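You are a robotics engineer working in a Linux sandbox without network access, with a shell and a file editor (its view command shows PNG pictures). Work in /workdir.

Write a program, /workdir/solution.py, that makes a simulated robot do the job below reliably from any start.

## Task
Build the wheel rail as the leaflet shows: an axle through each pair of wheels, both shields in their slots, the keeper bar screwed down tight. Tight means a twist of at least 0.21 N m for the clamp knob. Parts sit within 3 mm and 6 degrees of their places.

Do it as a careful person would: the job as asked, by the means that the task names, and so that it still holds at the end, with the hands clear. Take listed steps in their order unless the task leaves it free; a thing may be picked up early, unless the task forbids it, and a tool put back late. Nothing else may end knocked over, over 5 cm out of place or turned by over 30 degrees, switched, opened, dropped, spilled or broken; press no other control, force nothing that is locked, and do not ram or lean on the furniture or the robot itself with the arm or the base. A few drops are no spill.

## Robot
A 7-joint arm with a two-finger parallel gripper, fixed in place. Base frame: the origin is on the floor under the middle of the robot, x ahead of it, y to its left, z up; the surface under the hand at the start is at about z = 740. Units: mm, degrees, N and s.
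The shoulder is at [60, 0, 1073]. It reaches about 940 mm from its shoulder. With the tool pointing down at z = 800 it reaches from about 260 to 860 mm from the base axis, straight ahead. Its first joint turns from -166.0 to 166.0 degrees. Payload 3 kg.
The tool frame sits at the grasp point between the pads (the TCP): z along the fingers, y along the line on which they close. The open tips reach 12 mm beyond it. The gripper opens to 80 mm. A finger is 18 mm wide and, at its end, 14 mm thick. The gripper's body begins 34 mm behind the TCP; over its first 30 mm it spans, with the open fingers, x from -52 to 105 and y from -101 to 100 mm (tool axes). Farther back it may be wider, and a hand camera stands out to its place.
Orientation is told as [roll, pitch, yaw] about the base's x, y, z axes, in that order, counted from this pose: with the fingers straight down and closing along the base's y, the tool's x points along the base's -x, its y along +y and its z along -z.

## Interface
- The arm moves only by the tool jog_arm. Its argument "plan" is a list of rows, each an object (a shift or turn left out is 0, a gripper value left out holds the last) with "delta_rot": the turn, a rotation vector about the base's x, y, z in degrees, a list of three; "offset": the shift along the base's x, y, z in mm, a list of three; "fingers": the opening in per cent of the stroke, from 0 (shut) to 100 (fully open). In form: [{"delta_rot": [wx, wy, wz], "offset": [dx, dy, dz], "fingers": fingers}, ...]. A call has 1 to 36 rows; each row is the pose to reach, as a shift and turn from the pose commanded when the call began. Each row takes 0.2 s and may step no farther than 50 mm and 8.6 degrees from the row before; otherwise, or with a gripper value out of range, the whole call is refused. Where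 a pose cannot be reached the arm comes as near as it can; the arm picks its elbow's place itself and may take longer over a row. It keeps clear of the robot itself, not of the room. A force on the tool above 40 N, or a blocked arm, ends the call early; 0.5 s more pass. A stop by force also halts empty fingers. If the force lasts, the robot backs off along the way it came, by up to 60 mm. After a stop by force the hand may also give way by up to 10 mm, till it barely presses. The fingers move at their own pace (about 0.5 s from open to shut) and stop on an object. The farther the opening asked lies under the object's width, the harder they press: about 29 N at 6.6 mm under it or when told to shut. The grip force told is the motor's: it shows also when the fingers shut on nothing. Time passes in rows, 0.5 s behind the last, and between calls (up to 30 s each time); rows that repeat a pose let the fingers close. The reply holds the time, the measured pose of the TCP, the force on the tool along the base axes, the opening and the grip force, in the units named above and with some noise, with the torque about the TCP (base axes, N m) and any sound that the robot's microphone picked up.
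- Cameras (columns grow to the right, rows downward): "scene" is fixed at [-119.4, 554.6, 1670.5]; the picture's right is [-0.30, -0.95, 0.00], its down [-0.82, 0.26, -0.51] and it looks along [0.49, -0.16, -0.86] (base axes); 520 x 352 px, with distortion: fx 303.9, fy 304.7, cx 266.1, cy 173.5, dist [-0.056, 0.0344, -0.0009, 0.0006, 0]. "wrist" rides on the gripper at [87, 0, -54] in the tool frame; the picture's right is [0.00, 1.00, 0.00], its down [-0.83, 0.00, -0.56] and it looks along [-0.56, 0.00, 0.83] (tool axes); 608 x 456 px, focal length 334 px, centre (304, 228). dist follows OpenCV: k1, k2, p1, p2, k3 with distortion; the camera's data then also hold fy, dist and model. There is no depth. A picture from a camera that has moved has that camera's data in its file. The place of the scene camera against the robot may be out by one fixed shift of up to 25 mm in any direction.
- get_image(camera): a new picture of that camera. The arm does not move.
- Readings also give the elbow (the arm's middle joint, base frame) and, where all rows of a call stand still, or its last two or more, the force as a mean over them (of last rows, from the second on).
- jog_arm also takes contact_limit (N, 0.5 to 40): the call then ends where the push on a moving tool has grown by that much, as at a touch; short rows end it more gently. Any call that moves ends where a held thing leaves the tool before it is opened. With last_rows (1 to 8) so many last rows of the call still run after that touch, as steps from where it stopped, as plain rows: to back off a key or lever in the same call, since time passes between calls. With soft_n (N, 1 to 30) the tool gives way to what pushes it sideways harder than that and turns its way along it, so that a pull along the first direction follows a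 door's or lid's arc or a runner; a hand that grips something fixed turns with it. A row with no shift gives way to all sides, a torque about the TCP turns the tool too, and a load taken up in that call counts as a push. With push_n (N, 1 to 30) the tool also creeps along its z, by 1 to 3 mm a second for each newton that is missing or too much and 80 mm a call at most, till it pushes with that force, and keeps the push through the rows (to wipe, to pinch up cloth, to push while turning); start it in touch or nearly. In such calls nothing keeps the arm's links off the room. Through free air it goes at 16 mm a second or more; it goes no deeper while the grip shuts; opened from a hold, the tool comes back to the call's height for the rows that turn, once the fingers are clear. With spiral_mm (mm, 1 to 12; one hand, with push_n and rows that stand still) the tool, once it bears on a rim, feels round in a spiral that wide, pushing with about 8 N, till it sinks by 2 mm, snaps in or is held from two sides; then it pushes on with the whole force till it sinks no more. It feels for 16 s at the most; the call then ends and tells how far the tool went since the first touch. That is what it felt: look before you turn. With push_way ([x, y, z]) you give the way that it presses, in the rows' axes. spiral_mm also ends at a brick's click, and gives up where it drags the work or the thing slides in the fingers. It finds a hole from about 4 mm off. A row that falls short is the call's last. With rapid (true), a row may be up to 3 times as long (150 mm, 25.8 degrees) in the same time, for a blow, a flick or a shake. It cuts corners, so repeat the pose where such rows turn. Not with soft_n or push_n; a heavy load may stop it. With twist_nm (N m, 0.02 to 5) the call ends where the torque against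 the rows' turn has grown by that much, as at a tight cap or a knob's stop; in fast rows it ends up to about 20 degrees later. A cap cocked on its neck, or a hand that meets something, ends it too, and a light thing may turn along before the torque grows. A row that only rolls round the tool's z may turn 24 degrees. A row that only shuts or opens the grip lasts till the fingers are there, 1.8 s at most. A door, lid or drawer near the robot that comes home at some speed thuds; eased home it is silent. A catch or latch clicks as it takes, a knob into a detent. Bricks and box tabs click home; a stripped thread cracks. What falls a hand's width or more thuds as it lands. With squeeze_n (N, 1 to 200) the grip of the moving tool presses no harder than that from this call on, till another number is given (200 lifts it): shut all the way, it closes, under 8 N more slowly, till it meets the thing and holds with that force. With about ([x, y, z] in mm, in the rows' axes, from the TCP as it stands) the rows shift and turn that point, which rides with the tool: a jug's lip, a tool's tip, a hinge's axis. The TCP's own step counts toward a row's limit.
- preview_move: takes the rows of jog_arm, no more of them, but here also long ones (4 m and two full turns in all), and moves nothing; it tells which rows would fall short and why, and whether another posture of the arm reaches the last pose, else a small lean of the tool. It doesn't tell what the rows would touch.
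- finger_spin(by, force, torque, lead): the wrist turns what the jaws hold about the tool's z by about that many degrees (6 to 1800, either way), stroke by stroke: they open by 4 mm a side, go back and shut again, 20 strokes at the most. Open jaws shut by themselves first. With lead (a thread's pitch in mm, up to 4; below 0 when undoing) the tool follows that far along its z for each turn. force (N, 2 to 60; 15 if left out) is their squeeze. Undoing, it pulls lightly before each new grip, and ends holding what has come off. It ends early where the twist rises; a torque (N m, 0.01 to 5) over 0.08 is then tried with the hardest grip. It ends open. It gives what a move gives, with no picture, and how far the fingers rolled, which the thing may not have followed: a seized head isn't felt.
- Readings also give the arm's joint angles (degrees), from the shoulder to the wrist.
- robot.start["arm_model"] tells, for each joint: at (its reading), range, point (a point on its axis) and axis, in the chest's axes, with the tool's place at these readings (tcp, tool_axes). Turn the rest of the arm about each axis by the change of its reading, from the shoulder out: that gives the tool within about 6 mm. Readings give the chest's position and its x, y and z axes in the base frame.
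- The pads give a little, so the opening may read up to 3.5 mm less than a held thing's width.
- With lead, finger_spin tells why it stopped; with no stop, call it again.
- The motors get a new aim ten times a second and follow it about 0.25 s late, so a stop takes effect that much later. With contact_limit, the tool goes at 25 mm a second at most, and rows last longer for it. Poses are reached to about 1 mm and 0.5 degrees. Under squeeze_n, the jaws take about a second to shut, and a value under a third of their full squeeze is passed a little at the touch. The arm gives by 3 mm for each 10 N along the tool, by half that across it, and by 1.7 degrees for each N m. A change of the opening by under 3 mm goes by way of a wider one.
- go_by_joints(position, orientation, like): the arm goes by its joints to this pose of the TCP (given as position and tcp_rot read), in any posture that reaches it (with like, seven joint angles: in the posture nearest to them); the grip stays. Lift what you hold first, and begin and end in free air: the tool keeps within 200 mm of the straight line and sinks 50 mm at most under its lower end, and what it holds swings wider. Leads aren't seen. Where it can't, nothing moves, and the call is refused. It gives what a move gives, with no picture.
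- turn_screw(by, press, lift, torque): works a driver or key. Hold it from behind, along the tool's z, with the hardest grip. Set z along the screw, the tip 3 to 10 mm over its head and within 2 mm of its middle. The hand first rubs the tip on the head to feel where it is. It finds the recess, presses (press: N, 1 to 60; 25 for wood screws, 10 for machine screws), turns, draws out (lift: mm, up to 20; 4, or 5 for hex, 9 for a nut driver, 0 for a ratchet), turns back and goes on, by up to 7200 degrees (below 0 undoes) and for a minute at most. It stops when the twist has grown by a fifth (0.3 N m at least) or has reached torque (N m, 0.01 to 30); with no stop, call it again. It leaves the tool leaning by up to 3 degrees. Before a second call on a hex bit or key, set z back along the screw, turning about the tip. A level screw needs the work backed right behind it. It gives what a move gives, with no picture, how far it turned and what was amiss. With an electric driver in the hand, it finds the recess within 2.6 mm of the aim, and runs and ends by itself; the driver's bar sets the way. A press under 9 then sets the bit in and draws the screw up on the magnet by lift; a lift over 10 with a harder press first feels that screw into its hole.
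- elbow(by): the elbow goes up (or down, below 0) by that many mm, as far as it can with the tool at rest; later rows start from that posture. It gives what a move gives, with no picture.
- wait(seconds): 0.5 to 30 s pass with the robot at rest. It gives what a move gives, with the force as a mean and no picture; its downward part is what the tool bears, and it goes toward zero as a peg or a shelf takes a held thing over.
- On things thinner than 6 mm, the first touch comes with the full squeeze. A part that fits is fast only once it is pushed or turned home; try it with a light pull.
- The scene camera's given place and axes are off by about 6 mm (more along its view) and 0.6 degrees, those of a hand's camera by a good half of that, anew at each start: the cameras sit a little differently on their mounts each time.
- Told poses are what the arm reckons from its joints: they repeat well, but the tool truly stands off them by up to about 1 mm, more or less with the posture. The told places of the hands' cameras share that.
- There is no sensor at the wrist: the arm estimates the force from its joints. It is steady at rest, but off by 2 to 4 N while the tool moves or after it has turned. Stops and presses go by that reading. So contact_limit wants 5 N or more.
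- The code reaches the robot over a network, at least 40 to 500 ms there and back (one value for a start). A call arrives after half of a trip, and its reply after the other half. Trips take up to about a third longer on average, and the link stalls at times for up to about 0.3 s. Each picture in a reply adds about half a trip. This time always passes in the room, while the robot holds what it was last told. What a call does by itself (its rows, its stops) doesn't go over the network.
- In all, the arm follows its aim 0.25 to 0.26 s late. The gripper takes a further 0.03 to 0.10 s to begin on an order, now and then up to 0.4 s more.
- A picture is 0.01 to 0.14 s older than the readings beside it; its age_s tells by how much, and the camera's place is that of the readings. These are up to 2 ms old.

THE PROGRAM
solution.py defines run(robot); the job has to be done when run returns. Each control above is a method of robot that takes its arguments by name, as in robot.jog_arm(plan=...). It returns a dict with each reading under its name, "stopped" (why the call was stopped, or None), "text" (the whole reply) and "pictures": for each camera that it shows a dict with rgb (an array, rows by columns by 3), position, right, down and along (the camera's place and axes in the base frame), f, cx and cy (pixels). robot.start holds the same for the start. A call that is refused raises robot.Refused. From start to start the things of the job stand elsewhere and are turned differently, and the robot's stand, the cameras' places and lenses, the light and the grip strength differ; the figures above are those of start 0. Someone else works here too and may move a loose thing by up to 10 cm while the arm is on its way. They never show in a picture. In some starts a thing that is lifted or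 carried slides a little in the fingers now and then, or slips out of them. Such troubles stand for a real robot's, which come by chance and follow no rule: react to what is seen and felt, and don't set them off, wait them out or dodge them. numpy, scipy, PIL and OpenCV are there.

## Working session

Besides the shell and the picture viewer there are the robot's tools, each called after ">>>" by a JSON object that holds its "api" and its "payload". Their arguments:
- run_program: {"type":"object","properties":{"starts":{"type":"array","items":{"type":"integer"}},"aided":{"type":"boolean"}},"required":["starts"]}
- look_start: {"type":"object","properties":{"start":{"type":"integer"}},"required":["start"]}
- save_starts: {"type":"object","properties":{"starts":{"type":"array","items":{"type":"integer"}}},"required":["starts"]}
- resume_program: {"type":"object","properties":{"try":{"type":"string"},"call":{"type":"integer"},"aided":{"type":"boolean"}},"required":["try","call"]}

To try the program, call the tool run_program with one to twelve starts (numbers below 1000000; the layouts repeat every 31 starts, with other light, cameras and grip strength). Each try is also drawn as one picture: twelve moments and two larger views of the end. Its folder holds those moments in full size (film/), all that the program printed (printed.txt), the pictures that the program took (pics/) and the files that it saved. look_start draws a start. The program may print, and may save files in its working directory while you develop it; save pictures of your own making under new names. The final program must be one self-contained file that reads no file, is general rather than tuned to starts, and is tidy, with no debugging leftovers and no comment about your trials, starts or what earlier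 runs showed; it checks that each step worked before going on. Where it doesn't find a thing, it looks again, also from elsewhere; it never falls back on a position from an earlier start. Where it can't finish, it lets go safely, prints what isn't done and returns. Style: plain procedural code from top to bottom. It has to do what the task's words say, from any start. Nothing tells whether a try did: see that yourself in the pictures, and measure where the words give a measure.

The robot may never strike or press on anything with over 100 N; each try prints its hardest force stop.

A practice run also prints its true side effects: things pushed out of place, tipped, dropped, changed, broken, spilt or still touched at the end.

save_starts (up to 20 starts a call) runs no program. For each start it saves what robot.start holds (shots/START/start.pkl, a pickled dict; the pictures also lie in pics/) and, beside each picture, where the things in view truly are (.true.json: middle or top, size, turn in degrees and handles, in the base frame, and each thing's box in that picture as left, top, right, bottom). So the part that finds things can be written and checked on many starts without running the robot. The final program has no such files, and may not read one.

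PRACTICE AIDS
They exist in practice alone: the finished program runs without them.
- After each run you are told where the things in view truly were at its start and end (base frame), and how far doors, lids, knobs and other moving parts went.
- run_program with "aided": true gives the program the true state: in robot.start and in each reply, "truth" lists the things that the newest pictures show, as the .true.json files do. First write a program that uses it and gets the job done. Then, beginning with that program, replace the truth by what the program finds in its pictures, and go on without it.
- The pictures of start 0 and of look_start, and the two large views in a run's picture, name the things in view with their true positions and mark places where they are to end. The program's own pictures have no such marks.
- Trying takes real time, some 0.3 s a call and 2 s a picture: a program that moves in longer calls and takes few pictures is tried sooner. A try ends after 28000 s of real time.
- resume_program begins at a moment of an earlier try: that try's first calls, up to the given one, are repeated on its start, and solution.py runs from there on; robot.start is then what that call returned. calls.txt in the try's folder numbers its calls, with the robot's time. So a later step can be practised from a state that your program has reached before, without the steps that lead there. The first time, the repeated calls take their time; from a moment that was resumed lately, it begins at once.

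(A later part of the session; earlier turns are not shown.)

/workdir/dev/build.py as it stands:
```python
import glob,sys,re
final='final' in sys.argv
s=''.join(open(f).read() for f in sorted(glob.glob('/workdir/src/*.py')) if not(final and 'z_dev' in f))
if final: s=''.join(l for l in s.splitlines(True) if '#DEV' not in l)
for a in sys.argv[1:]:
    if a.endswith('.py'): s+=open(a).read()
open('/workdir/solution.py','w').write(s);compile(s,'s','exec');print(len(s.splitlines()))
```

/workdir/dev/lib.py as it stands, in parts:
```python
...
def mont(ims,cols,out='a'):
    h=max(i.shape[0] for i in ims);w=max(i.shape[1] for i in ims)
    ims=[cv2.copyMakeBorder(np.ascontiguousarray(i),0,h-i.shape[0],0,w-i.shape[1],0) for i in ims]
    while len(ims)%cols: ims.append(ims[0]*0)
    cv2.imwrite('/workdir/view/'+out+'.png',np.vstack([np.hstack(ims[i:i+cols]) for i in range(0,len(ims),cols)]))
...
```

>>> {"api": "run_program", "payload": {"starts": [168,169,170,171,172,173,174,175,176,177,178,179]}}

```text
start 168: the program ran to its end; ended at 768 s after 382 calls; force stops 0; side effects: none; picture: runs/058_start168/film.png
truly, at the start (base frame, mm): wheel rail frame middle [590.0, 418.0, 764.0], turned -49.0 degrees; rail wheel middle [156.0, 607.0, 779.0], turned -40.0 degrees; rail wheel middle [224.0, 550.0, 779.0], turned -40.0 degrees; rail wheel middle [196.0, 654.0, 779.0], turned -40.0 degrees; rail wheel middle [264.0, 597.0, 779.0], turned -40.0 degrees; rail wheel middle [237.0, 701.0, 779.0], turned -40.0 degrees; rail wheel middle [304.0, 645.0, 779.0], turned -40.0 degrees; rail wheel middle [277.0, 749.0, 779.0], turned -40.0 degrees; rail wheel middle [344.0, 692.0, 779.0], turned -40.0 degrees; steel axle middle [780.0, 252.0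, 766.0], turned -36.0 degrees; steel axle middle [815.0, 226.0, 766.0], turned -36.0 degrees; steel axle middle [850.0, 200.0, 766.0], turned -36.0 degrees; steel axle middle [886.0, 174.0, 766.0], turned -36.0 degrees; side shield middle [362.0, 307.0, 768.0], turned -53.0 degrees; side shield middle [396.0, 332.0, 768.0], turned -53.0 degrees; keeper bar middle [431.0, 358.0, 764.0], turned -53.0 degrees
truly, at the end (base frame, mm): wheel rail frame middle [590.0, 418.0, 764.0], turned -49.0 degrees; rail wheel middle [512.0, 478.0, 783.0], turned -49.0 degrees; rail wheel middle [542.0, 504.0, 783.0], turned -49.0 degrees; rail wheel middle [554.0, 430.0, 783.0], turned -49.0 degrees; rail wheel middle [584.0, 456.0, 783.0], turned -50.0 degrees; rail wheel middle [596.0, 381.0, 783.0], turned -49.0 degrees; rail wheel middle [626.0, 407.0, 783.0], turned -49.0 degrees; rail wheel middle [638.0, 333.0, 783.0], turned -49.0 degrees; rail wheel middle [668.0, 359.0, 783.0], turned -49.0 degrees; steel axle middle [568.0, 442.0, 784.0], turned -49.0 degrees; steel axle middle [611.0, 394.0, 784.0], turned -49.0 degrees; steel axle middle [653.0, 346.0, 784.0], turned -49.0 degrees; side shield middle [551.0, 386.0, 775.0], turned -49.0 degrees; side shield middle [628.0, 451.0, 775.0], turned -49.0 degrees; keeper bar middle [590.0, 419.0, 787.0], turned -49.0 degrees; clamp knob middle [706.0, 284.0, 784.0], turned 98.0 degrees
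The wheel rail is built.

start 169: the program ran to its end; ended at 769 s after 366 calls; force stops 0; side effects: none; picture: runs/058_start169/film.png
truly, at the start (base frame, mm): wheel rail frame middle [503.0, 435.0, 764.0], turned 132.0 degrees; rail wheel middle [119.0, 582.0, 779.0], turned -52.0 degrees; rail wheel middle [173.0, 513.0, 779.0], turned -52.0 degrees; rail wheel middle [167.0, 620.0, 779.0], turned -52.0 degrees; rail wheel middle [222.0, 551.0, 779.0], turned -52.0 degrees; rail wheel middle [216.0, 658.0, 779.0], turned -52.0 degrees; rail wheel middle [270.0, 589.0, 779.0], turned -52.0 degrees; rail wheel middle [265.0, 697.0, 779.0], turned -52.0 degrees; rail wheel middle [319.0, 628.0, 779.0], turned -52.0 degrees; steel axle middle [706.0, 259.0, 766.0], turned -47.0 degrees; steel axle middle [736.0, 227.0, 766.0], turned -47.0 degrees; steel axle middle [766.0, 195.0, 766.0], turned -47.0 degrees; steel axle middle [796.0, 162.0, 766.0], turned -47.0 degrees; side shield middle [370.0, 278.0, 768.0], turned -47.0 degrees; side shield middle [401.0, 306.0, 768.0], turned -47.0 degrees; keeper bar middle [433.0, 337.0, 764.0], turned -47.0 degrees
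truly, at the end (base frame, mm): wheel rail frame middle [502.0, 435.0, 764.0], turned 132.0 degrees; rail wheel middle [495.0, 472.0, 783.0], turned -48.0 degrees; rail wheel middle [452.0, 519.0, 783.0], turned -48.0 degrees; rail wheel middle [538.0, 424.0, 783.0], turned -48.0 degrees; rail wheel middle [423.0, 493.0, 783.0], turned -48.0 degrees; rail wheel middle [509.0, 398.0, 783.0], turned -48.0 degrees; rail wheel middle [465.0, 445.0, 783.0], turned -48.0 degrees; rail wheel middle [551.0, 350.0, 783.0], turned -48.0 degrees; rail wheel middle [580.0, 377.0, 783.0], turned -48.0 degrees; steel axle middle [480.0, 458.0, 784.0], turned -48.0 degrees; steel axle middle [523.0, 411.0, 784.0], turned -48.0 degrees; steel axle middle [566.0, 364.0, 784.0], turned -48.0 degrees; side shield middle [464.0, 401.0, 775.0], turned -48.0 degrees; side shield middle [540.0, 468.0, 775.0], turned -48.0 degrees; keeper bar middle [502.0, 434.0, 787.0], turned -48.0 degrees; clamp knob middle [383.0, 568.0, 784.0], turned -68.0 degrees
The wheel rail is built.

start 170: the program ran to its end; ended at 772 s after 369 calls; force stops 0; side effects: none; picture: runs/058_start170/film.png
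truly, at the start (base frame, mm): wheel rail frame middle [525.0, 563.0, 764.0], turned -34.0 degrees; rail wheel middle [112.0, 698.0, 779.0], turned -55.0 degrees; rail wheel middle [163.0, 627.0, 779.0], turned -55.0 degrees; rail wheel middle [163.0, 734.0, 779.0], turned -55.0 degrees; rail wheel middle [214.0, 663.0, 779.0], turned -55.0 degrees; rail wheel middle [213.0, 770.0, 779.0], turned -55.0 degrees; rail wheel middle [264.0, 699.0, 779.0], turned -55.0 degrees; rail wheel middle [264.0, 806.0, 779.0], turned -55.0 degrees; rail wheel middle [315.0, 735.0, 779.0], turned -55.0 degrees; steel axle middle [718.0, 314.0, 766.0], turned -39.0 degrees; steel axle middle [752.0, 286.0, 766.0], turned -39.0 degrees; steel axle middle [786.0, 258.0, 766.0], turned -39.0 degrees; steel axle middle [820.0, 230.0, 766.0], turned -39.0 degrees; side shield middle [338.0, 361.0, 768.0], turned -44.0 degrees; side shield middle [367.0, 391.0, 768.0], turned -44.0 degrees; keeper bar middle [398.0, 423.0, 764.0], turned -44.0 degrees
truly, at the end (base frame, mm): wheel rail frame middle [525.0, 563.0, 764.0], turned -34.0 degrees; rail wheel middle [509.0, 598.0, 783.0], turned -34.0 degrees; rail wheel middle [457.0, 635.0, 783.0], turned -34.0 degrees; rail wheel middle [563.0, 562.0, 783.0], turned -34.0 degrees; rail wheel middle [435.0, 602.0, 783.0], turned -34.0 degrees; rail wheel middle [615.0, 526.0, 783.0], turned -34.0 degrees; rail wheel middle [487.0, 565.0, 783.0], turned -34.0 degrees; rail wheel middle [593.0, 493.0, 783.0], turned -34.0 degrees; rail wheel middle [540.0, 529.0, 783.0], turned -34.0 degrees; steel axle middle [552.0, 546.0, 784.0], turned -34.0 degrees; steel axle middle [604.0, 510.0, 784.0], turned -34.0 degrees; side shield middle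 [496.0, 522.0, 775.0], turned -34.0 degrees; side shield middle [554.0, 605.0, 775.0], turned -34.0 degrees; keeper bar middle [525.0, 564.0, 787.0], turned -35.0 degrees; clamp knob middle [672.0, 463.0, 784.0], turned 175.0 degrees; clamp knob middle [378.0, 664.0, 784.0], turned 174.0 degrees
The wheel rail is built.

start 171: the program ran to its end; ended at 864 s after 369 calls; force stops 0; side effects: none; picture: runs/058_start171/film.png
truly, at the start (base frame, mm): wheel rail frame middle [666.0, 187.0, 764.0], turned -77.0 degrees; rail wheel middle [436.0, 559.0, 779.0], turned -91.0 degrees; rail wheel middle [434.0, 471.0, 779.0], turned -91.0 degrees; rail wheel middle [498.0, 558.0, 779.0], turned -91.0 degrees; rail wheel middle [496.0, 470.0, 779.0], turned -91.0 degrees; rail wheel middle [560.0, 557.0, 779.0], turned -91.0 degrees; rail wheel middle [558.0, 469.0, 779.0], turned -91.0 degrees; rail wheel middle [622.0, 556.0, 779.0], turned -91.0 degrees; rail wheel middle [620.0, 468.0, 779.0], turned -91.0 degrees; steel axle middle [559.0, -89.0, 766.0], turned -85.0 degrees; steel axle middle [563.0, -133.0, 766.0], turned -85.0 degrees; steel axle middle [567.0, -177.0, 766.0], turned -85.0 degrees; steel axle middle [571.0, -221.0, 766.0], turned -85.0 degrees; side shield middle [422.0, 184.0, 768.0], turned -93.0 degrees; side shield middle [464.0, 182.0, 768.0], turned -93.0 degrees; keeper bar middle [508.0, 179.0, 764.0], turned -93.0 degrees
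truly, at the end (base frame, mm): wheel rail frame middle [665.0, 187.0, 764.0], turned -77.0 degrees; rail wheel middle [677.0, 223.0, 783.0], turned -77.0 degrees; rail wheel middle [663.0, 285.0, 783.0], turned -77.0 degrees; rail wheel middle [692.0, 160.0, 783.0], turned -77.0 degrees; rail wheel middle [625.0, 276.0, 783.0], turned -77.0 degrees; rail wheel middle [707.0, 98.0, 783.0], turned -77.0 degrees; rail wheel middle [639.0, 214.0, 783.0], turned -77.0 degrees; rail wheel middle [669.0, 89.0, 783.0], turned -77.0 degrees; rail wheel middle [653.0, 151.0, 783.0], turned -77.0 degrees; steel axle middle [658.0, 218.0, 784.0], turned -77.0 degrees; steel axle middle [674.0, 156.0, 784.0], turned -77.0 degrees; steel axle middle [688.0, 94.0, 784.0], turned -77.0 degrees; side shield middle [617.0, 175.0, 775.0], turned -77.0 degrees; side shield middle [714.0, 198.0, 775.0], turned -77.0 degrees; keeper bar middle [666.0, 187.0, 787.0], turned -77.0 degrees; clamp knob middle [706.0, 13.0, 784.0], turned 76.0 degrees
The wheel rail is built.

start 172: the program ran to its end; ended at 837 s after 385 calls; force stops 0; side effects: none; picture: runs/058_start172/film.png
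truly, at the start (base frame, mm): wheel rail frame middle [484.0, 479.0, 764.0], turned -59.0 degrees; rail wheel middle [100.0, 604.0, 779.0], turned -28.0 degrees; rail wheel middle [178.0, 562.0, 779.0], turned -28.0 degrees; rail wheel middle [130.0, 658.0, 779.0], turned -28.0 degrees; rail wheel middle [207.0, 616.0, 779.0], turned -28.0 degrees; rail wheel middle [159.0, 713.0, 779.0], turned -28.0 degrees; rail wheel middle [237.0, 671.0, 779.0], turned -28.0 degrees; rail wheel middle [189.0, 767.0, 779.0], turned -28.0 degrees; rail wheel middle [266.0, 725.0, 779.0], turned -28.0 degrees; steel axle middle [790.0, 271.0, 766.0], turned -79.0 degrees; steel axle middle [799.0, 228.0, 766.0], turned -79.0 degrees; steel axle middle [807.0, 185.0, 766.0], turned -79.0 degrees; steel axle middle [815.0, 142.0, 766.0], turned -79.0 degrees; side shield middle [324.0, 302.0, 768.0], turned -47.0 degrees; side shield middle [354.0, 330.0, 768.0], turned -47.0 degrees; keeper bar middle [387.0, 360.0, 764.0], turned -47.0 degrees
truly, at the end (base frame, mm): wheel rail frame middle [484.0, 479.0, 764.0], turned -59.0 degrees; rail wheel middle [418.0, 551.0, 783.0], turned -59.0 degrees; rail wheel middle [452.0, 571.0, 783.0], turned -59.0 degrees; rail wheel middle [451.0, 497.0, 783.0], turned -59.0 degrees; rail wheel middle [484.0, 517.0, 783.0], turned -59.0 degrees; rail wheel middle [485.0, 441.0, 783.0], turned -59.0 degrees; rail wheel middle [518.0, 462.0, 783.0], turned -59.0 degrees; rail wheel middle [518.0, 387.0, 783.0], turned -59.0 degrees; rail wheel middle [552.0, 407.0, 783.0], turned -59.0 degrees; steel axle middle [535.0, 397.0, 784.0], turned -59.0 degrees; steel axle middle [501.0, 451.0, 784.0], turned -59.0 degrees; steel axle middle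 [468.0, 507.0, 784.0], turned -59.0 degrees; side shield middle [441.0, 453.0, 775.0], turned -59.0 degrees; side shield middle [528.0, 505.0, 775.0], turned -59.0 degrees; keeper bar middle [485.0, 478.0, 787.0], turned -59.0 degrees; clamp knob middle [577.0, 327.0, 784.0], turned 163.0 degrees
Trouble: the fingers did not get the knob.
The wheel rail is built.

start 173: the program ran to its end; ended at 958 s after 417 calls; force stops 0; side effects: none; picture: runs/058_start173/film.png
truly, at the start (base frame, mm): wheel rail frame middle [469.0, 531.0, 764.0], turned -31.0 degrees; rail wheel middle [28.0, 710.0, 779.0], turned -67.0 degrees; rail wheel middle [63.0, 629.0, 779.0], turned -67.0 degrees; rail wheel middle [85.0, 735.0, 779.0], turned -67.0 degrees; rail wheel middle [120.0, 654.0, 779.0], turned -67.0 degrees; rail wheel middle [142.0, 759.0, 779.0], turned -67.0 degrees; rail wheel middle [177.0, 678.0, 779.0], turned -67.0 degrees; rail wheel middle [199.0, 784.0, 779.0], turned -67.0 degrees; rail wheel middle [234.0, 703.0, 779.0], turned -67.0 degrees; steel axle middle [618.0, 309.0, 766.0], turned -45.0 degrees; steel axle middle [649.0, 278.0, 766.0], turned -45.0 degrees; steel axle middle [680.0, 247.0, 766.0], turned -45.0 degrees; steel axle middle [711.0, 216.0, 766.0], turned -45.0 degrees; side shield middle [307.0, 344.0, 768.0], turned -41.0 degrees; side shield middle [334.0, 375.0, 768.0], turned -41.0 degrees; keeper bar middle [363.0, 409.0, 764.0], turned -41.0 degrees
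truly, at the end (base frame, mm): wheel rail frame middle [467.0, 529.0, 764.0], turned -30.0 degrees; rail wheel middle [430.0, 529.0, 783.0], turned -30.0 degrees; rail wheel middle [394.0, 594.0, 783.0], turned -30.0 degrees; rail wheel middle [485.0, 496.0, 783.0], turned -30.0 degrees; rail wheel middle [374.0, 560.0, 783.0], turned -30.0 degrees; rail wheel middle [560.0, 498.0, 783.0], turned -30.0 degrees; rail wheel middle [449.0, 562.0, 783.0], turned -30.0 degrees; rail wheel middle [540.0, 464.0, 783.0], turned -30.0 degrees; rail wheel middle [505.0, 529.0, 783.0], turned -30.0 degrees; steel axle middle [439.0, 545.0, 784.0], turned -30.0 degrees; steel axle middle [495.0, 513.0, 784.0], turned -30.0 degrees; steel axle middle [550.0, 481.0, 784.0], turned -30.0 degrees; side shield middle [442.0, 485.0, 775.0], turned -30.0 degrees; side shield middle [493.0, 572.0, 775.0], turned -30.0 degrees; keeper bar middle [467.0, 529.0, 787.0], turned -30.0 degrees; clamp knob middle [313.0, 618.0, 784.0], turned 64.0 degrees
Trouble: the wheel has slipped out of the fingers.
Trouble: the knob does not go onto its stud.
Trouble: the knob does not go onto its stud.
The wheel rail is built.

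start 174: the program ran to its end; ended at 900 s after 395 calls; force stops 0; side effects: none; picture: runs/058_start174/film.png
truly, at the start (base frame, mm): wheel rail frame middle [507.0, 416.0, 764.0], turned -46.0 degrees; rail wheel middle [198.0, 690.0, 779.0], turned -39.0 degrees; rail wheel middle [266.0, 634.0, 779.0], turned -39.0 degrees; rail wheel middle [237.0, 738.0, 779.0], turned -39.0 degrees; rail wheel middle [305.0, 682.0, 779.0], turned -39.0 degrees; rail wheel middle [276.0, 786.0, 779.0], turned -39.0 degrees; rail wheel middle [344.0, 730.0, 779.0], turned -39.0 degrees; rail wheel middle [315.0, 834.0, 779.0], turned -39.0 degrees; rail wheel middle [383.0, 778.0, 779.0], turned -39.0 degrees; steel axle middle [690.0, 235.0, 766.0], turned -48.0 degrees; steel axle middle [719.0, 202.0, 766.0], turned -48.0 degrees; steel axle middle [749.0, 170.0, 766.0], turned -48.0 degrees; steel axle middle [778.0, 137.0, 766.0], turned -48.0 degrees; side shield middle [326.0, 309.0, 768.0], turned -49.0 degrees; side shield middle [357.0, 337.0, 768.0], turned -49.0 degrees; keeper bar middle [390.0, 366.0, 764.0], turned -49.0 degrees
truly, at the end (base frame, mm): wheel rail frame middle [507.0, 416.0, 764.0], turned -46.0 degrees; rail wheel middle [426.0, 472.0, 783.0], turned -46.0 degrees; rail wheel middle [455.0, 499.0, 783.0], turned -46.0 degrees; rail wheel middle [470.0, 426.0, 783.0], turned -46.0 degrees; rail wheel middle [499.0, 454.0, 783.0], turned -46.0 degrees; rail wheel middle [515.0, 380.0, 783.0], turned -47.0 degrees; rail wheel middle [544.0, 407.0, 783.0], turned -47.0 degrees; rail wheel middle [559.0, 333.0, 783.0], turned -46.0 degrees; rail wheel middle [587.0, 361.0, 783.0], turned -46.0 degrees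; steel axle middle [485.0, 440.0, 784.0], turned -46.0 degrees; steel axle middle [530.0, 393.0, 784.0], turned -47.0 degrees; steel axle middle [573.0, 347.0, 784.0], turned -46.0 degrees; side shield middle [470.0, 382.0, 775.0], turned -46.0 degrees; side shield middle [544.0, 451.0, 775.0], turned -46.0 degrees; keeper bar middle [507.0, 416.0, 787.0], turned -46.0 degrees; clamp knob middle [630.0, 287.0, 784.0], turned -121.0 degrees
The wheel rail is built.

start 175: the program ran to its end; ended at 978 s after 453 calls; force stops 0; side effects: none; picture: runs/058_start175/film.png
truly, at the start (base frame, mm): wheel rail frame middle [485.0, 492.0, 764.0], turned -50.0 degrees; rail wheel middle [156.0, 702.0, 779.0], turned -38.0 degrees; rail wheel middle [225.0, 648.0, 779.0], turned -38.0 degrees; rail wheel middle [194.0, 751.0, 779.0], turned -38.0 degrees; rail wheel middle [263.0, 696.0, 779.0], turned -38.0 degrees; rail wheel middle [233.0, 800.0, 779.0], turned -38.0 degrees; rail wheel middle [302.0, 745.0, 779.0], turned -38.0 degrees; rail wheel middle [271.0, 848.0, 779.0], turned -38.0 degrees; rail wheel middle [340.0, 794.0, 779.0], turned -38.0 degrees; steel axle middle [709.0, 330.0, 766.0], turned -51.0 degrees; steel axle middle [736.0, 296.0, 766.0], turned -51.0 degrees; steel axle middle [764.0, 262.0, 766.0], turned -51.0 degrees; steel axle middle [792.0, 228.0, 766.0], turned -51.0 degrees; side shield middle [290.0, 322.0, 768.0], turned -45.0 degrees; side shield middle [319.0, 352.0, 768.0], turned -45.0 degrees; keeper bar middle [333.0, 413.0, 764.0], turned 131.0 degrees
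truly, at the end (base frame, mm): wheel rail frame middle [485.0, 493.0, 764.0], turned -50.0 degrees; rail wheel middle [409.0, 553.0, 783.0], turned -50.0 degrees; rail wheel middle [439.0, 579.0, 783.0], turned -50.0 degrees; rail wheel middle [450.0, 505.0, 783.0], turned -50.0 degrees; rail wheel middle [480.0, 530.0, 783.0], turned -50.0 degrees; rail wheel middle [491.0, 456.0, 783.0], turned -50.0 degrees; rail wheel middle [521.0, 480.0, 783.0], turned -50.0 degrees; rail wheel middle [532.0, 407.0, 783.0], turned 130.0 degrees; rail wheel middle [562.0, 432.0, 783.0], turned -50.0 degrees; steel axle middle [464.0, 517.0, 784.0], turned -50.0 degrees; steel axle middle [505.0, 468.0, 784.0], turned -50.0 degrees; steel axle middle [547.0, 419.0, 784.0], turned -50.0 degrees; side shield middle [447.0, 460.0, 775.0], turned -50.0 degrees; side shield middle [524.0, 525.0, 775.0], turned -50.0 degrees; keeper bar middle [485.0, 492.0, 787.0], turned 130.0 degrees; clamp knob middle [370.0, 629.0, 784.0], turned -78.0 degrees
Trouble: the wheel has slipped out of the fingers.
The wheel rail is built.

start 176: the program ran to its end; ended at 786 s after 369 calls; force stops 0; side effects: none; picture: runs/058_start176/film.png
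truly, at the start (base frame, mm): wheel rail frame middle [440.0, 518.0, 764.0], turned -51.0 degrees; rail wheel middle [27.0, 727.0, 779.0], turned -65.0 degrees; rail wheel middle [65.0, 648.0, 779.0], turned -65.0 degrees; rail wheel middle [83.0, 754.0, 779.0], turned -65.0 degrees; rail wheel middle [121.0, 674.0, 779.0], turned -65.0 degrees; rail wheel middle [139.0, 780.0, 779.0], turned -65.0 degrees; rail wheel middle [177.0, 701.0, 779.0], turned -65.0 degrees; rail wheel middle [195.0, 807.0, 779.0], turned -65.0 degrees; rail wheel middle [233.0, 728.0, 779.0], turned -65.0 degrees; steel axle middle [578.0, 236.0, 766.0], turned -49.0 degrees; steel axle middle [607.0, 202.0, 766.0], turned -49.0 degrees; steel axle middle [636.0, 169.0, 766.0], turned -49.0 degrees; steel axle middle [665.0, 136.0, 766.0], turned -49.0 degrees; side shield middle [243.0, 319.0, 768.0], turned -48.0 degrees; side shield middle [274.0, 347.0, 768.0], turned -48.0 degrees; keeper bar middle [359.0, 421.0, 759.0], turned -48.0 degrees
truly, at the end (base frame, mm): wheel rail frame middle [440.0, 517.0, 764.0], turned -51.0 degrees; rail wheel middle [405.0, 531.0, 783.0], turned -51.0 degrees; rail wheel middle [396.0, 605.0, 783.0], turned -51.0 degrees; rail wheel middle [445.0, 480.0, 783.0], turned -51.0 degrees; rail wheel middle [365.0, 580.0, 783.0], turned -51.0 degrees; rail wheel middle [516.0, 455.0, 783.0], turned -51.0 degrees; rail wheel middle [435.0, 555.0, 783.0], turned -51.0 degrees; rail wheel middle [485.0, 431.0, 783.0], turned -51.0 degrees; rail wheel middle [475.0, 504.0, 783.0], turned -51.0 degrees; steel axle middle [420.0, 543.0, 784.0], turned -51.0 degrees; steel axle middle [460.0, 492.0, 784.0], turned -51.0 degrees; steel axle middle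 [500.0, 443.0, 784.0], turned -51.0 degrees; side shield middle [400.0, 486.0, 775.0], turned -51.0 degrees; side shield middle [479.0, 548.0, 775.0], turned -51.0 degrees; keeper bar middle [440.0, 517.0, 787.0], turned -51.0 degrees; clamp knob middle [552.0, 379.0, 784.0], turned -83.0 degrees
The wheel rail is built.

start 177: the program ran to its end; ended at 766 s after 367 calls; force stops 0; side effects: none; picture: runs/058_start177/film.png
truly, at the start (base frame, mm): wheel rail frame middle [486.0, 383.0, 764.0], turned -34.0 degrees; rail wheel middle [156.0, 596.0, 779.0], turned -27.0 degrees; rail wheel middle [235.0, 556.0, 779.0], turned -27.0 degrees; rail wheel middle [185.0, 652.0, 779.0], turned -27.0 degrees; rail wheel middle [263.0, 612.0, 779.0], turned -27.0 degrees; rail wheel middle [213.0, 707.0, 779.0], turned -27.0 degrees; rail wheel middle [291.0, 667.0, 779.0], turned -27.0 degrees; rail wheel middle [241.0, 762.0, 779.0], turned -27.0 degrees; rail wheel middle [319.0, 722.0, 779.0], turned -27.0 degrees; steel axle middle [666.0, 178.0, 766.0], turned -25.0 degrees; steel axle middle [706.0, 160.0, 766.0], turned -25.0 degrees; steel axle middle [745.0, 141.0, 766.0], turned -25.0 degrees; steel axle middle [785.0, 122.0, 766.0], turned -25.0 degrees; side shield middle [285.0, 219.0, 768.0], turned -46.0 degrees; side shield middle [316.0, 248.0, 768.0], turned -46.0 degrees; keeper bar middle [348.0, 278.0, 764.0], turned -46.0 degrees
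truly, at the end (base frame, mm): wheel rail frame middle [485.0, 382.0, 764.0], turned -34.0 degrees; rail wheel middle [395.0, 420.0, 783.0], turned -35.0 degrees; rail wheel middle [418.0, 453.0, 783.0], turned -35.0 degrees; rail wheel middle [448.0, 384.0, 783.0], turned -35.0 degrees; rail wheel middle [470.0, 416.0, 783.0], turned -35.0 degrees; rail wheel middle [501.0, 348.0, 783.0], turned -35.0 degrees; rail wheel middle [523.0, 381.0, 783.0], turned -35.0 degrees; rail wheel middle [554.0, 312.0, 783.0], turned -35.0 degrees; rail wheel middle [576.0, 344.0, 783.0], turned -35.0 degrees; steel axle middle [459.0, 400.0, 784.0], turned -35.0 degrees; steel axle middle [512.0, 363.0, 784.0], turned -35.0 degrees; steel axle middle [564.0, 327.0, 784.0], turned -35.0 degrees; side shield middle [457.0, 340.0, 775.0], turned -34.0 degrees; side shield middle [514.0, 424.0, 775.0], turned -34.0 degrees; keeper bar middle [485.0, 382.0, 787.0], turned -34.0 degrees; clamp knob middle [339.0, 483.0, 784.0], turned -107.0 degrees
The wheel rail is built.

start 178: the program ran to its end; ended at 767 s after 365 calls; force stops 0; side effects: none; picture: runs/058_start178/film.png
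truly, at the start (base frame, mm): wheel rail frame middle [452.0, 545.0, 764.0], turned -43.0 degrees; rail wheel middle [25.0, 719.0, 779.0], turned -61.0 degrees; rail wheel middle [69.0, 643.0, 779.0], turned -61.0 degrees; rail wheel middle [79.0, 750.0, 779.0], turned -61.0 degrees; rail wheel middle [123.0, 673.0, 779.0], turned -61.0 degrees; rail wheel middle [133.0, 780.0, 779.0], turned -61.0 degrees; rail wheel middle [177.0, 704.0, 779.0], turned -61.0 degrees; rail wheel middle [187.0, 811.0, 779.0], turned -61.0 degrees; rail wheel middle [231.0, 734.0, 779.0], turned -61.0 degrees; steel axle middle [619.0, 334.0, 766.0], turned -45.0 degrees; steel axle middle [650.0, 302.0, 766.0], turned -45.0 degrees; steel axle middle [681.0, 271.0, 766.0], turned -45.0 degrees; steel axle middle [712.0, 240.0, 766.0], turned -45.0 degrees; side shield middle [288.0, 395.0, 768.0], turned -49.0 degrees; side shield middle [319.0, 423.0, 768.0], turned -49.0 degrees; keeper bar middle [133.0, 454.0, 759.0], turned -46.0 degrees
truly, at the end (base frame, mm): wheel rail frame middle [452.0, 545.0, 764.0], turned -43.0 degrees; rail wheel middle [415.0, 552.0, 783.0], turned -43.0 degrees; rail wheel middle [395.0, 625.0, 783.0], turned -43.0 degrees; rail wheel middle [489.0, 538.0, 783.0], turned -43.0 degrees; rail wheel middle [368.0, 596.0, 783.0], turned -43.0 degrees; rail wheel middle [536.0, 495.0, 783.0], turned -43.0 degrees; rail wheel middle [442.0, 581.0, 783.0], turned -43.0 degrees; rail wheel middle [509.0, 466.0, 783.0], turned -43.0 degrees; rail wheel middle [463.0, 509.0, 783.0], turned -43.0 degrees; steel axle middle [428.0, 566.0, 784.0], turned -43.0 degrees; steel axle middle [475.0, 523.0, 784.0], turned -43.0 degrees; steel axle middle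 [523.0, 481.0, 784.0], turned -43.0 degrees; side shield middle [418.0, 508.0, 775.0], turned -43.0 degrees; side shield middle [486.0, 582.0, 775.0], turned -43.0 degrees; keeper bar middle [452.0, 545.0, 787.0], turned -43.0 degrees; clamp knob middle [582.0, 424.0, 784.0], turned -6.0 degrees
The wheel rail is built.

start 179: the program ran to its end; ended at 825 s after 408 calls; force stops 0; side effects: none; picture: runs/058_start179/film.png
truly, at the start (base frame, mm): wheel rail frame middle [391.0, 574.0, 764.0], turned -51.0 degrees; rail wheel middle [-2.0, 777.0, 779.0], turned -70.0 degrees; rail wheel middle [27.0, 694.0, 779.0], turned -70.0 degrees; rail wheel middle [56.0, 798.0, 779.0], turned -70.0 degrees; rail wheel middle [86.0, 715.0, 779.0], turned -70.0 degrees; rail wheel middle [115.0, 818.0, 779.0], turned -70.0 degrees; rail wheel middle [144.0, 735.0, 779.0], turned -70.0 degrees; rail wheel middle [173.0, 839.0, 779.0], turned -70.0 degrees; rail wheel middle [202.0, 756.0, 779.0], turned -70.0 degrees; steel axle middle [492.0, 278.0, 766.0], turned -30.0 degrees; steel axle middle [531.0, 256.0, 766.0], turned -30.0 degrees; steel axle middle [569.0, 234.0, 766.0], turned -30.0 degrees; steel axle middle [607.0, 212.0, 766.0], turned -30.0 degrees; side shield middle [208.0, 357.0, 768.0], turned -43.0 degrees; side shield middle [237.0, 387.0, 768.0], turned -43.0 degrees; keeper bar middle [267.0, 419.0, 764.0], turned -43.0 degrees
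truly, at the end (base frame, mm): wheel rail frame middle [391.0, 573.0, 764.0], turned -51.0 degrees; rail wheel middle [427.0, 561.0, 783.0], turned -51.0 degrees; rail wheel middle [347.0, 660.0, 783.0], turned -51.0 degrees; rail wheel middle [396.0, 536.0, 783.0], turned -51.0 degrees; rail wheel middle [316.0, 636.0, 783.0], turned -51.0 degrees; rail wheel middle [468.0, 512.0, 783.0], turned -51.0 degrees; rail wheel middle [387.0, 611.0, 783.0], turned -51.0 degrees; rail wheel middle [437.0, 487.0, 783.0], turned -51.0 degrees; rail wheel middle [355.0, 586.0, 783.0], turned -51.0 degrees; steel axle middle [371.0, 598.0, 784.0], turned -51.0 degrees; steel axle middle [412.0, 549.0, 784.0], turned -51.0 degrees; steel axle middle [452.0, 499.0, 784.0], turned -51.0 degrees; side shield middle [352.0, 542.0, 775.0], turned -51.0 degrees; side shield middle [430.0, 605.0, 775.0], turned -51.0 degrees; keeper bar middle [392.0, 573.0, 787.0], turned -51.0 degrees; clamp knob middle [279.0, 711.0, 784.0], turned -22.0 degrees
Trouble: the wheel has slipped out of the fingers.
Trouble: the axle has slipped out of the fingers.
The wheel rail is built.
```

```bash
cd /workdir; cat > dev/ends.py <<'EOF'
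import cv2,glob,sys,numpy as np
ims=[]
for r in sorted(glob.glob(f'runs/{sys.argv[1]}_*')):
    im=cv2.imread(r+'/film.png')[600:];im=np.hstack([im[:,24:470],im[:,693:1226]]);im=cv2.resize(im,None,fx=.66,fy=.66,interpolation=cv2.INTER_AREA)
    cv2.putText(im,r[-3:],(5,250),0,.7,(0,255,255),2);ims.append(im)
while len(ims)%3: ims.append(ims[0]*0)
cv2.imwrite('view/a.png',np.vstack([np.hstack(ims[i:i+3]) for i in range(0,len(ims),3)]))
EOF
python dev/ends.py 058; ls runs/058_start173 runs/058_start173/pics | tail -30 | tr '\n' ' '; grep -n -E "contact_limit|get_image" runs/058_start173/calls.txt | tail -62 | cut -c1-110
```

```text
310_wrist.json 310_wrist.png 317_wrist.json 317_wrist.png 319_wrist.json 319_wrist.png 321_wrist.json 321_wrist.png 328_wrist.json 328_wrist.png 339_wrist.json 339_wrist.png 350_wrist.json 350_wrist.png 356_wrist.json 356_wrist.png 358_wrist.json 358_wrist.png 364_wrist.json 364_wrist.png 413_wrist.json 413_wrist.png 415_wrist.json 415_wrist.png 417_wrist.json 417_wrist.png 423_wrist.json 423_wrist.png 470_wrist.json 470_wrist.png 33:33 66.4 s get_image
39:39 76.7 s get_image
44:44 85.9 s get_image
46:46 89.0 s get_image
52:52 99.4 s get_image
57:57 108.7 s get_image
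59:59 112.9 s get_image
67:67 125.0 s get_image
69:69 128.0 s get_image
71:71 131.1 s get_image
73:73 139.7 s get_image
79:79 151.1 s get_image
84:84 160.4 s get_image
86:86 164.0 s get_image
92:92 174.6 s get_image
97:97 183.3 s get_image
99:99 187.5 s get_image
105:105 198.8 s get_image
110:110 207.8 s get_image
112:112 212.0 s get_image
118:118 223.6 s get_image
123:123 232.6 s get_image
125:125 236.8 s get_image
131:131 248.1 s get_image
136:136 256.9 s get_image
138:138 261.7 s get_image
142:142 267.5 s get_image
145:145 273.4 s get_image
159:159 298.4 s get_image
163:163 304.2 s get_image
166:166 310.1 s get_image
180:180 334.5 s get_image
184:184 340.4 s get_image
187:187 346.3 s get_image
201:201 370.4 s get_image
205:205 376.2 s get_image
208:208 381.9 s get_image
222:222 405.4 s get_image
224:224 409.9 s get_image
230:230 420.5 s get_image
239:239 443.6 s get_image
241:241 446.8 s get_image
243:243 451.4 s get_image
249:249 461.8 s get_image
258:258 484.3 s get_image
260:260 487.1 s get_image
262:262 491.4 s get_image
268:268 501.1 s get_image
274:274 517.8 s get_image
276:276 522.2 s get_image
278:278 526.1 s get_image
284:284 538.4 s get_image
294:294 569.7 s get_image
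304:304 601.0 s get_image
310:310 613.7 s get_image
312:312 616.7 s get_image
318:318 628.7 s get_image
362:362 781.6 s get_image
364:364 785.6 s get_image
366:366 788.7 s get_image
372:372 800.6 s get_image
416:416 955.9 s get_image
```

View /workdir/view/a.png

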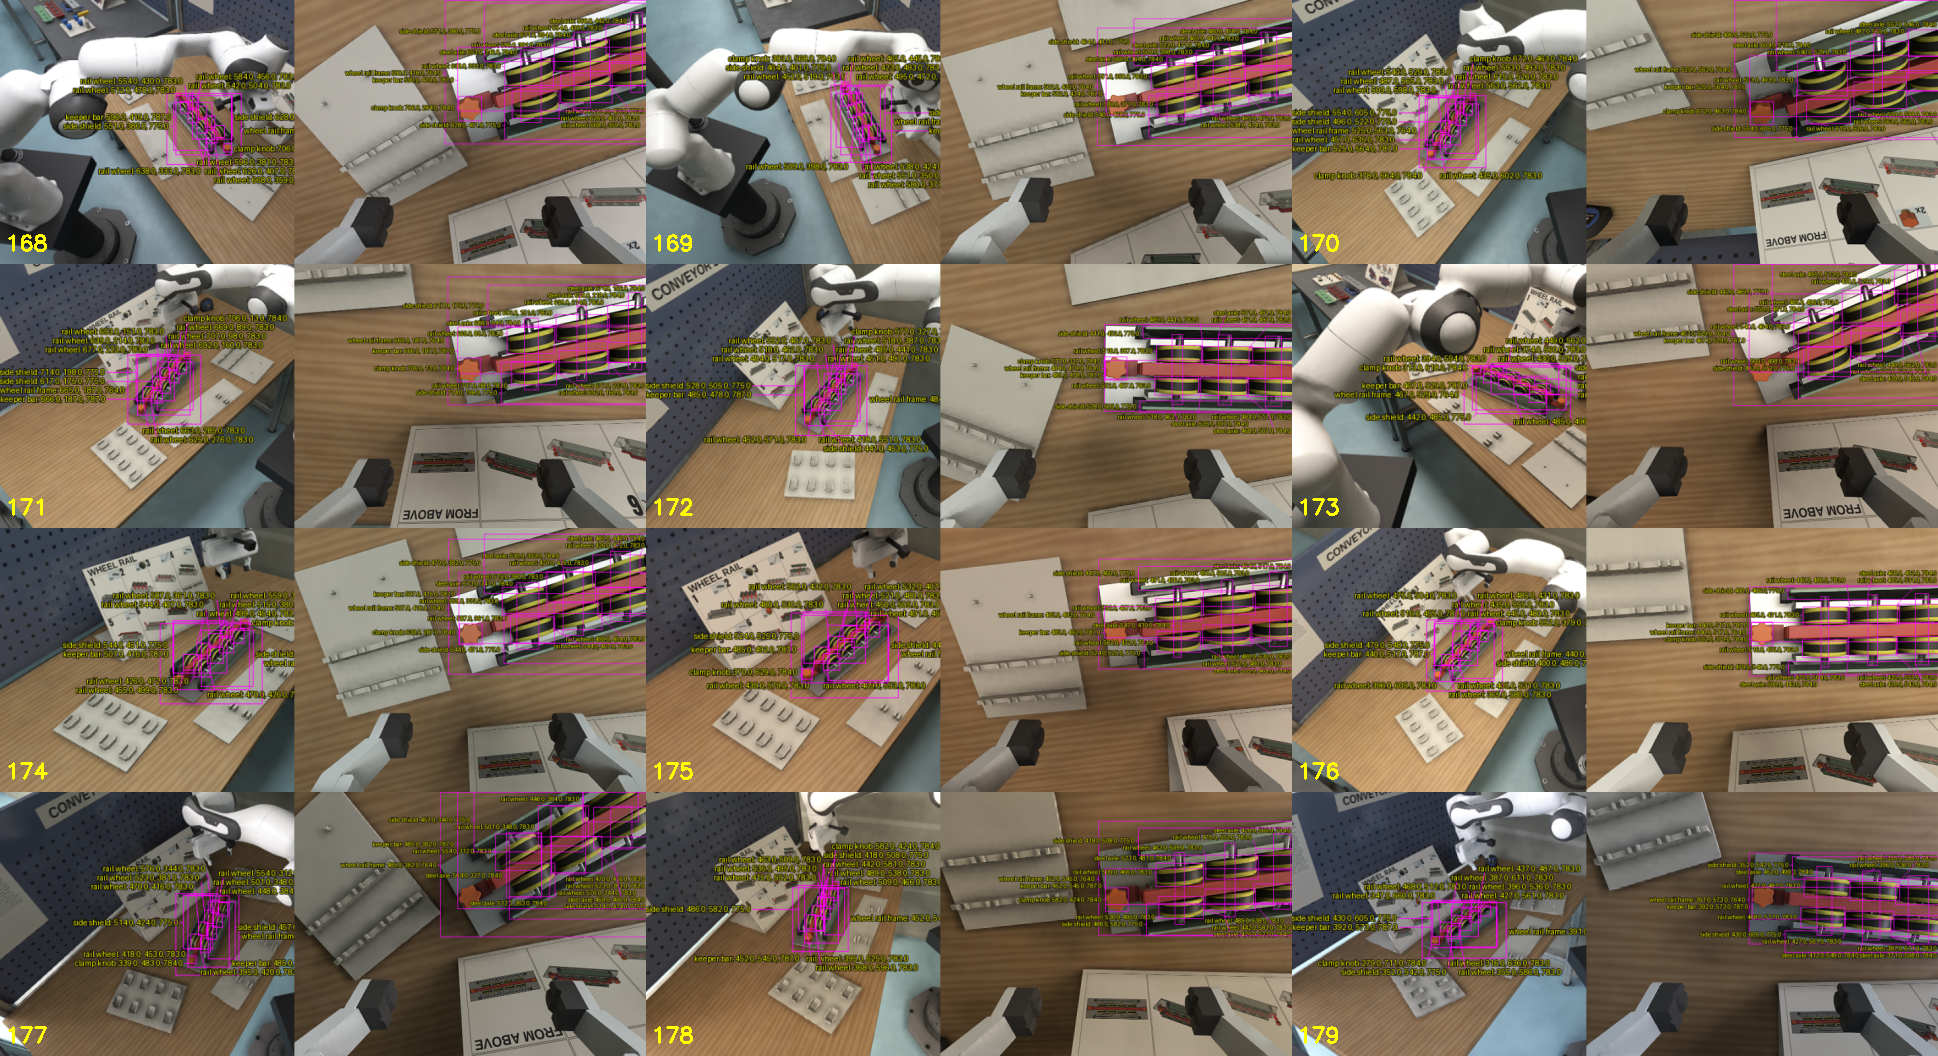

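```bash
cd /workdir; sed -n 274,322p runs/058_start173/calls.txt | cut -c1-150 | awk '{printf "%s | ", $0} END {print ""}' | cut -c1-2500; echo; grep -n "get_image" runs/058_start172/calls.txt | tail -22 | awk '{printf "%s ", $2}'; ls runs/058_start172/pics/*.png | tail -22 | xargs -n1 basename | tr '\n' ' '; cat > /tmp/t2.py <<'EOF'
exec(open('dev/lib.py').read())
ims=[cv2.imread(f'runs/058_start173/pics/{n}_wrist.png')[::-1,::-1] for n in (319,321,328,339,350,364)]
mont(ims,3)
EOF
python /tmp/t2.py
```

```text
274 517.8 s get_image | 275 521.9 s jog_arm | 276 522.2 s get_image | 277 525.8 s jog_arm | 278 526.1 s get_image | 279 528.2 s jog_arm | 280 530.2 s jog_arm | 281 531.6 s jog_arm | 282 533.2 s jog_arm | 283 538.2 s jog_arm | 284 538.4 s get_image | 285 540.4 s jog_arm | 286 542.2 s jog_arm | 287 549.2 s jog_arm | 288 550.6 s jog_arm | 289 557.6 s jog_arm | 290 559.0 s jog_arm | 291 566.0 s jog_arm | 292 567.4 s jog_arm | 293 569.4 s jog_arm | 294 569.7 s get_image | 295 571.6 s jog_arm | 296 573.0 s jog_arm | 297 580.0 s jog_arm | 298 581.5 s jog_arm | 299 588.4 s jog_arm | 300 589.9 s jog_arm | 301 596.2 s jog_arm | 302 597.6 s jog_arm | 303 600.6 s jog_arm | 304 601.0 s get_image | 305 603.0 s jog_arm | 306 606.2 s jog_arm | 307 608.1 s jog_arm | 308 609.3 s jog_arm | 309 613.5 s jog_arm | 310 613.7 s get_image | 311 616.4 s jog_arm | 312 616.7 s get_image | 313 618.9 s jog_arm | 314 620.9 s jog_arm | 315 622.3 s jog_arm | 316 623.8 s jog_arm | 317 628.4 s jog_arm | 318 628.7 s get_image | 319 630.6 s jog_arm | 320 632.4 s jog_arm | 321 634.8 s jog_arm | 322 636.4 s jog_arm | 

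408.2 429.8 432.6 436.7 445.7 461.7 465.5 468.6 478.8 480.9 483.1 493.4 495.6 497.8 510.7 514.0 528.4 671.1 676.4 679.3 691.1 835.4 273_wrist.png 283_wrist.png 285_wrist.png 287_wrist.png 293_wrist.png 300_wrist.png 302_wrist.png 304_wrist.png 311_wrist.png 313_wrist.png 315_wrist.png 317_wrist.png 319_wrist.png 322_wrist.png 324_wrist.png 326_wrist.png 333_wrist.png 379_wrist.png 381_wrist.png 383_wrist.png 389_wrist.png 435_wrist.png 
```

View /workdir/view/a.png

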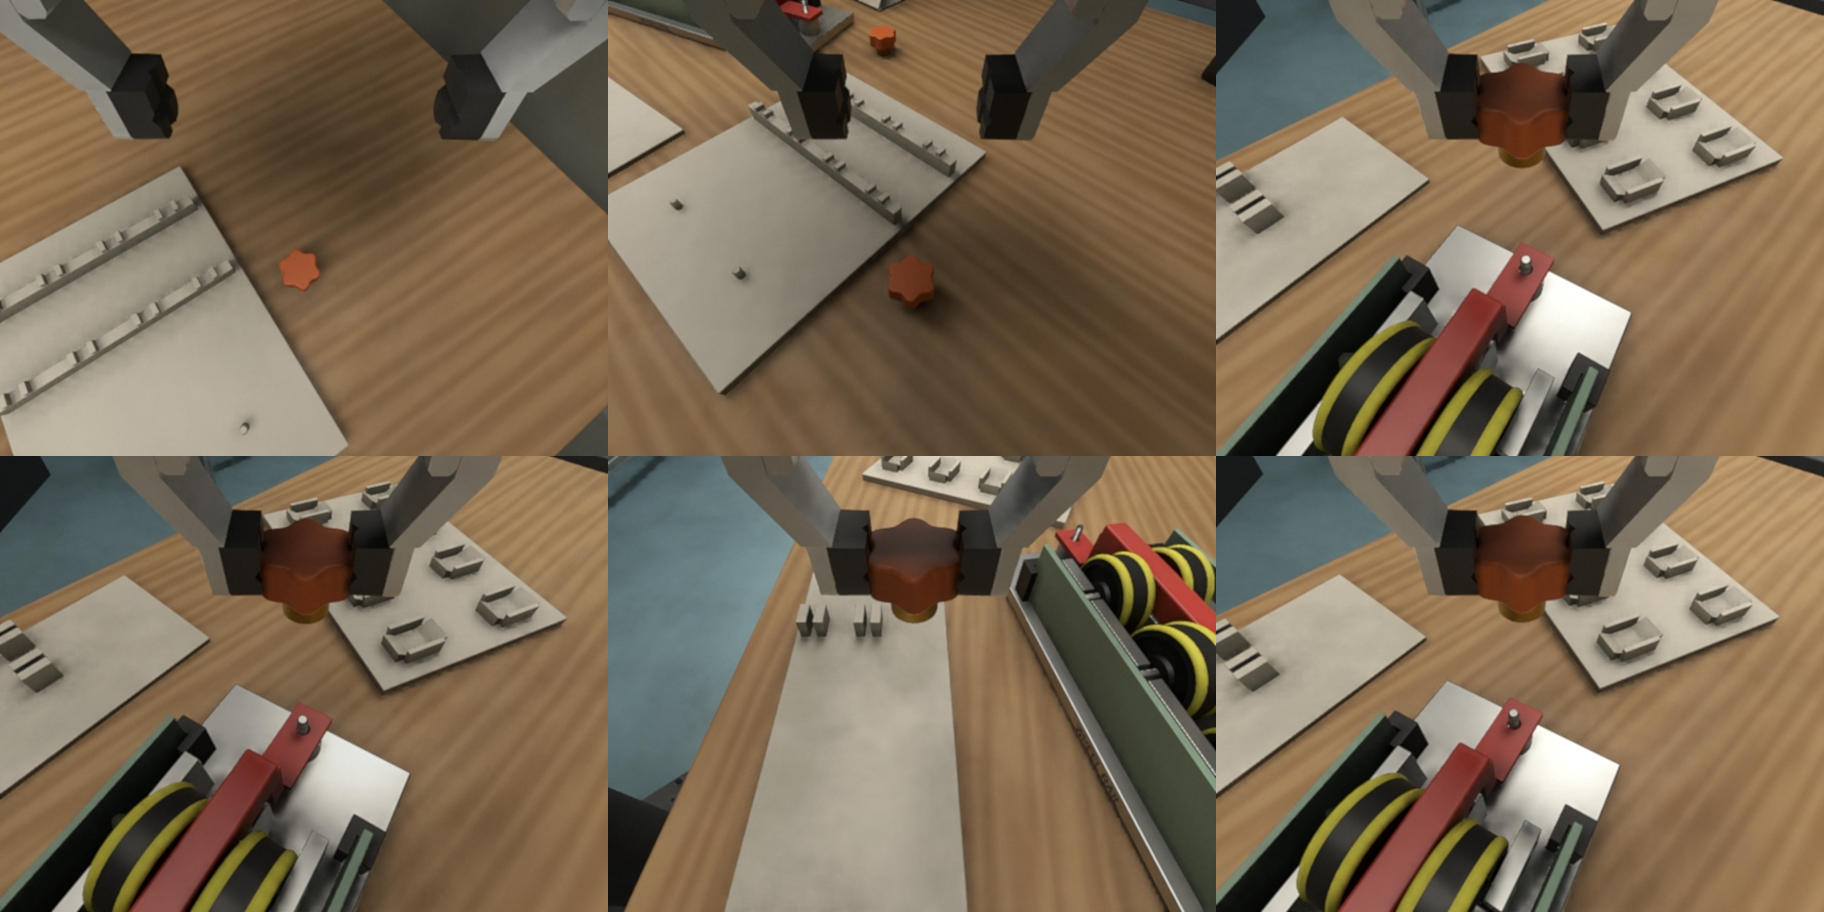

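```bash
cd /workdir; python dev/build.py
```

```text
1979
```

>>> {"api": "run_program", "payload": {"starts": [172,173]}}

```text
start 172: the program ran to its end; ended at 790 s after 365 calls; force stops 0; side effects: none; picture: runs/059_start172/film.png
truly, at the start (base frame, mm): wheel rail frame middle [484.0, 479.0, 764.0], turned -59.0 degrees; rail wheel middle [100.0, 604.0, 779.0], turned -28.0 degrees; rail wheel middle [178.0, 562.0, 779.0], turned -28.0 degrees; rail wheel middle [130.0, 658.0, 779.0], turned -28.0 degrees; rail wheel middle [207.0, 616.0, 779.0], turned -28.0 degrees; rail wheel middle [159.0, 713.0, 779.0], turned -28.0 degrees; rail wheel middle [237.0, 671.0, 779.0], turned -28.0 degrees; rail wheel middle [189.0, 767.0, 779.0], turned -28.0 degrees; rail wheel middle [266.0, 725.0, 779.0], turned -28.0 degrees; steel axle middle [790.0, 271.0, 766.0], turned -79.0 degrees; steel axle middle [799.0, 228.0, 766.0], turned -79.0 degrees; steel axle middle [807.0, 185.0, 766.0], turned -79.0 degrees; steel axle middle [815.0, 142.0, 766.0], turned -79.0 degrees; side shield middle [324.0, 302.0, 768.0], turned -47.0 degrees; side shield middle [354.0, 330.0, 768.0], turned -47.0 degrees; keeper bar middle [387.0, 360.0, 764.0], turned -47.0 degrees
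truly, at the end (base frame, mm): wheel rail frame middle [484.0, 479.0, 764.0], turned -59.0 degrees; rail wheel middle [417.0, 550.0, 783.0], turned -59.0 degrees; rail wheel middle [451.0, 571.0, 783.0], turned -59.0 degrees; rail wheel middle [451.0, 497.0, 783.0], turned -59.0 degrees; rail wheel middle [484.0, 517.0, 783.0], turned -59.0 degrees; rail wheel middle [484.0, 442.0, 783.0], turned -59.0 degrees; rail wheel middle [517.0, 462.0, 783.0], turned -59.0 degrees; rail wheel middle [518.0, 387.0, 783.0], turned -59.0 degrees; rail wheel middle [552.0, 407.0, 783.0], turned -59.0 degrees; steel axle middle [534.0, 397.0, 784.0], turned -59.0 degrees; steel axle middle [500.0, 451.0, 784.0], turned -59.0 degrees; steel axle middle [467.0, 507.0, 784.0], turned -59.0 degrees; side shield middle [441.0, 452.0, 775.0], turned -59.0 degrees; side shield middle [527.0, 504.0, 775.0], turned -59.0 degrees; keeper bar middle [484.0, 478.0, 787.0], turned -59.0 degrees; clamp knob middle [577.0, 327.0, 784.0], turned 164.0 degrees
The wheel rail is built.

start 173: the program ran to its end; ended at 1091 s after 479 calls; force stops 0; side effects: none; picture: runs/059_start173/film.png
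truly, at the start (base frame, mm): wheel rail frame middle [469.0, 531.0, 764.0], turned -31.0 degrees; rail wheel middle [28.0, 710.0, 779.0], turned -67.0 degrees; rail wheel middle [63.0, 629.0, 779.0], turned -67.0 degrees; rail wheel middle [85.0, 735.0, 779.0], turned -67.0 degrees; rail wheel middle [120.0, 654.0, 779.0], turned -67.0 degrees; rail wheel middle [142.0, 759.0, 779.0], turned -67.0 degrees; rail wheel middle [177.0, 678.0, 779.0], turned -67.0 degrees; rail wheel middle [199.0, 784.0, 779.0], turned -67.0 degrees; rail wheel middle [234.0, 703.0, 779.0], turned -67.0 degrees; steel axle middle [618.0, 309.0, 766.0], turned -45.0 degrees; steel axle middle [649.0, 278.0, 766.0], turned -45.0 degrees; steel axle middle [680.0, 247.0, 766.0], turned -45.0 degrees; steel axle middle [711.0, 216.0, 766.0], turned -45.0 degrees; side shield middle [307.0, 344.0, 768.0], turned -41.0 degrees; side shield middle [334.0, 375.0, 768.0], turned -41.0 degrees; keeper bar middle [363.0, 409.0, 764.0], turned -41.0 degrees
truly, at the end (base frame, mm): wheel rail frame middle [467.0, 529.0, 764.0], turned -30.0 degrees; rail wheel middle [429.0, 529.0, 783.0], turned -30.0 degrees; rail wheel middle [394.0, 594.0, 783.0], turned -30.0 degrees; rail wheel middle [485.0, 496.0, 783.0], turned -30.0 degrees; rail wheel middle [374.0, 560.0, 783.0], turned -30.0 degrees; rail wheel middle [560.0, 499.0, 783.0], turned -30.0 degrees; rail wheel middle [449.0, 563.0, 783.0], turned -30.0 degrees; rail wheel middle [540.0, 465.0, 783.0], turned -30.0 degrees; rail wheel middle [505.0, 531.0, 783.0], turned -30.0 degrees; steel axle middle [439.0, 546.0, 784.0], turned -30.0 degrees; steel axle middle [495.0, 513.0, 784.0], turned -30.0 degrees; steel axle middle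 [550.0, 481.0, 784.0], turned -30.0 degrees; side shield middle [442.0, 486.0, 775.0], turned -30.0 degrees; side shield middle [492.0, 573.0, 775.0], turned -30.0 degrees; keeper bar middle [467.0, 528.0, 787.0], turned -30.0 degrees; clamp knob middle [313.0, 619.0, 784.0], turned 65.0 degrees
Trouble: the wheel has slipped out of the fingers.
Trouble: the shield does not go into its slots.
Trouble: the shield has slipped out of the fingers.
Trouble: the knob does not go onto its stud.
Trouble: the knob does not go onto its stud.
The wheel rail is built.
```

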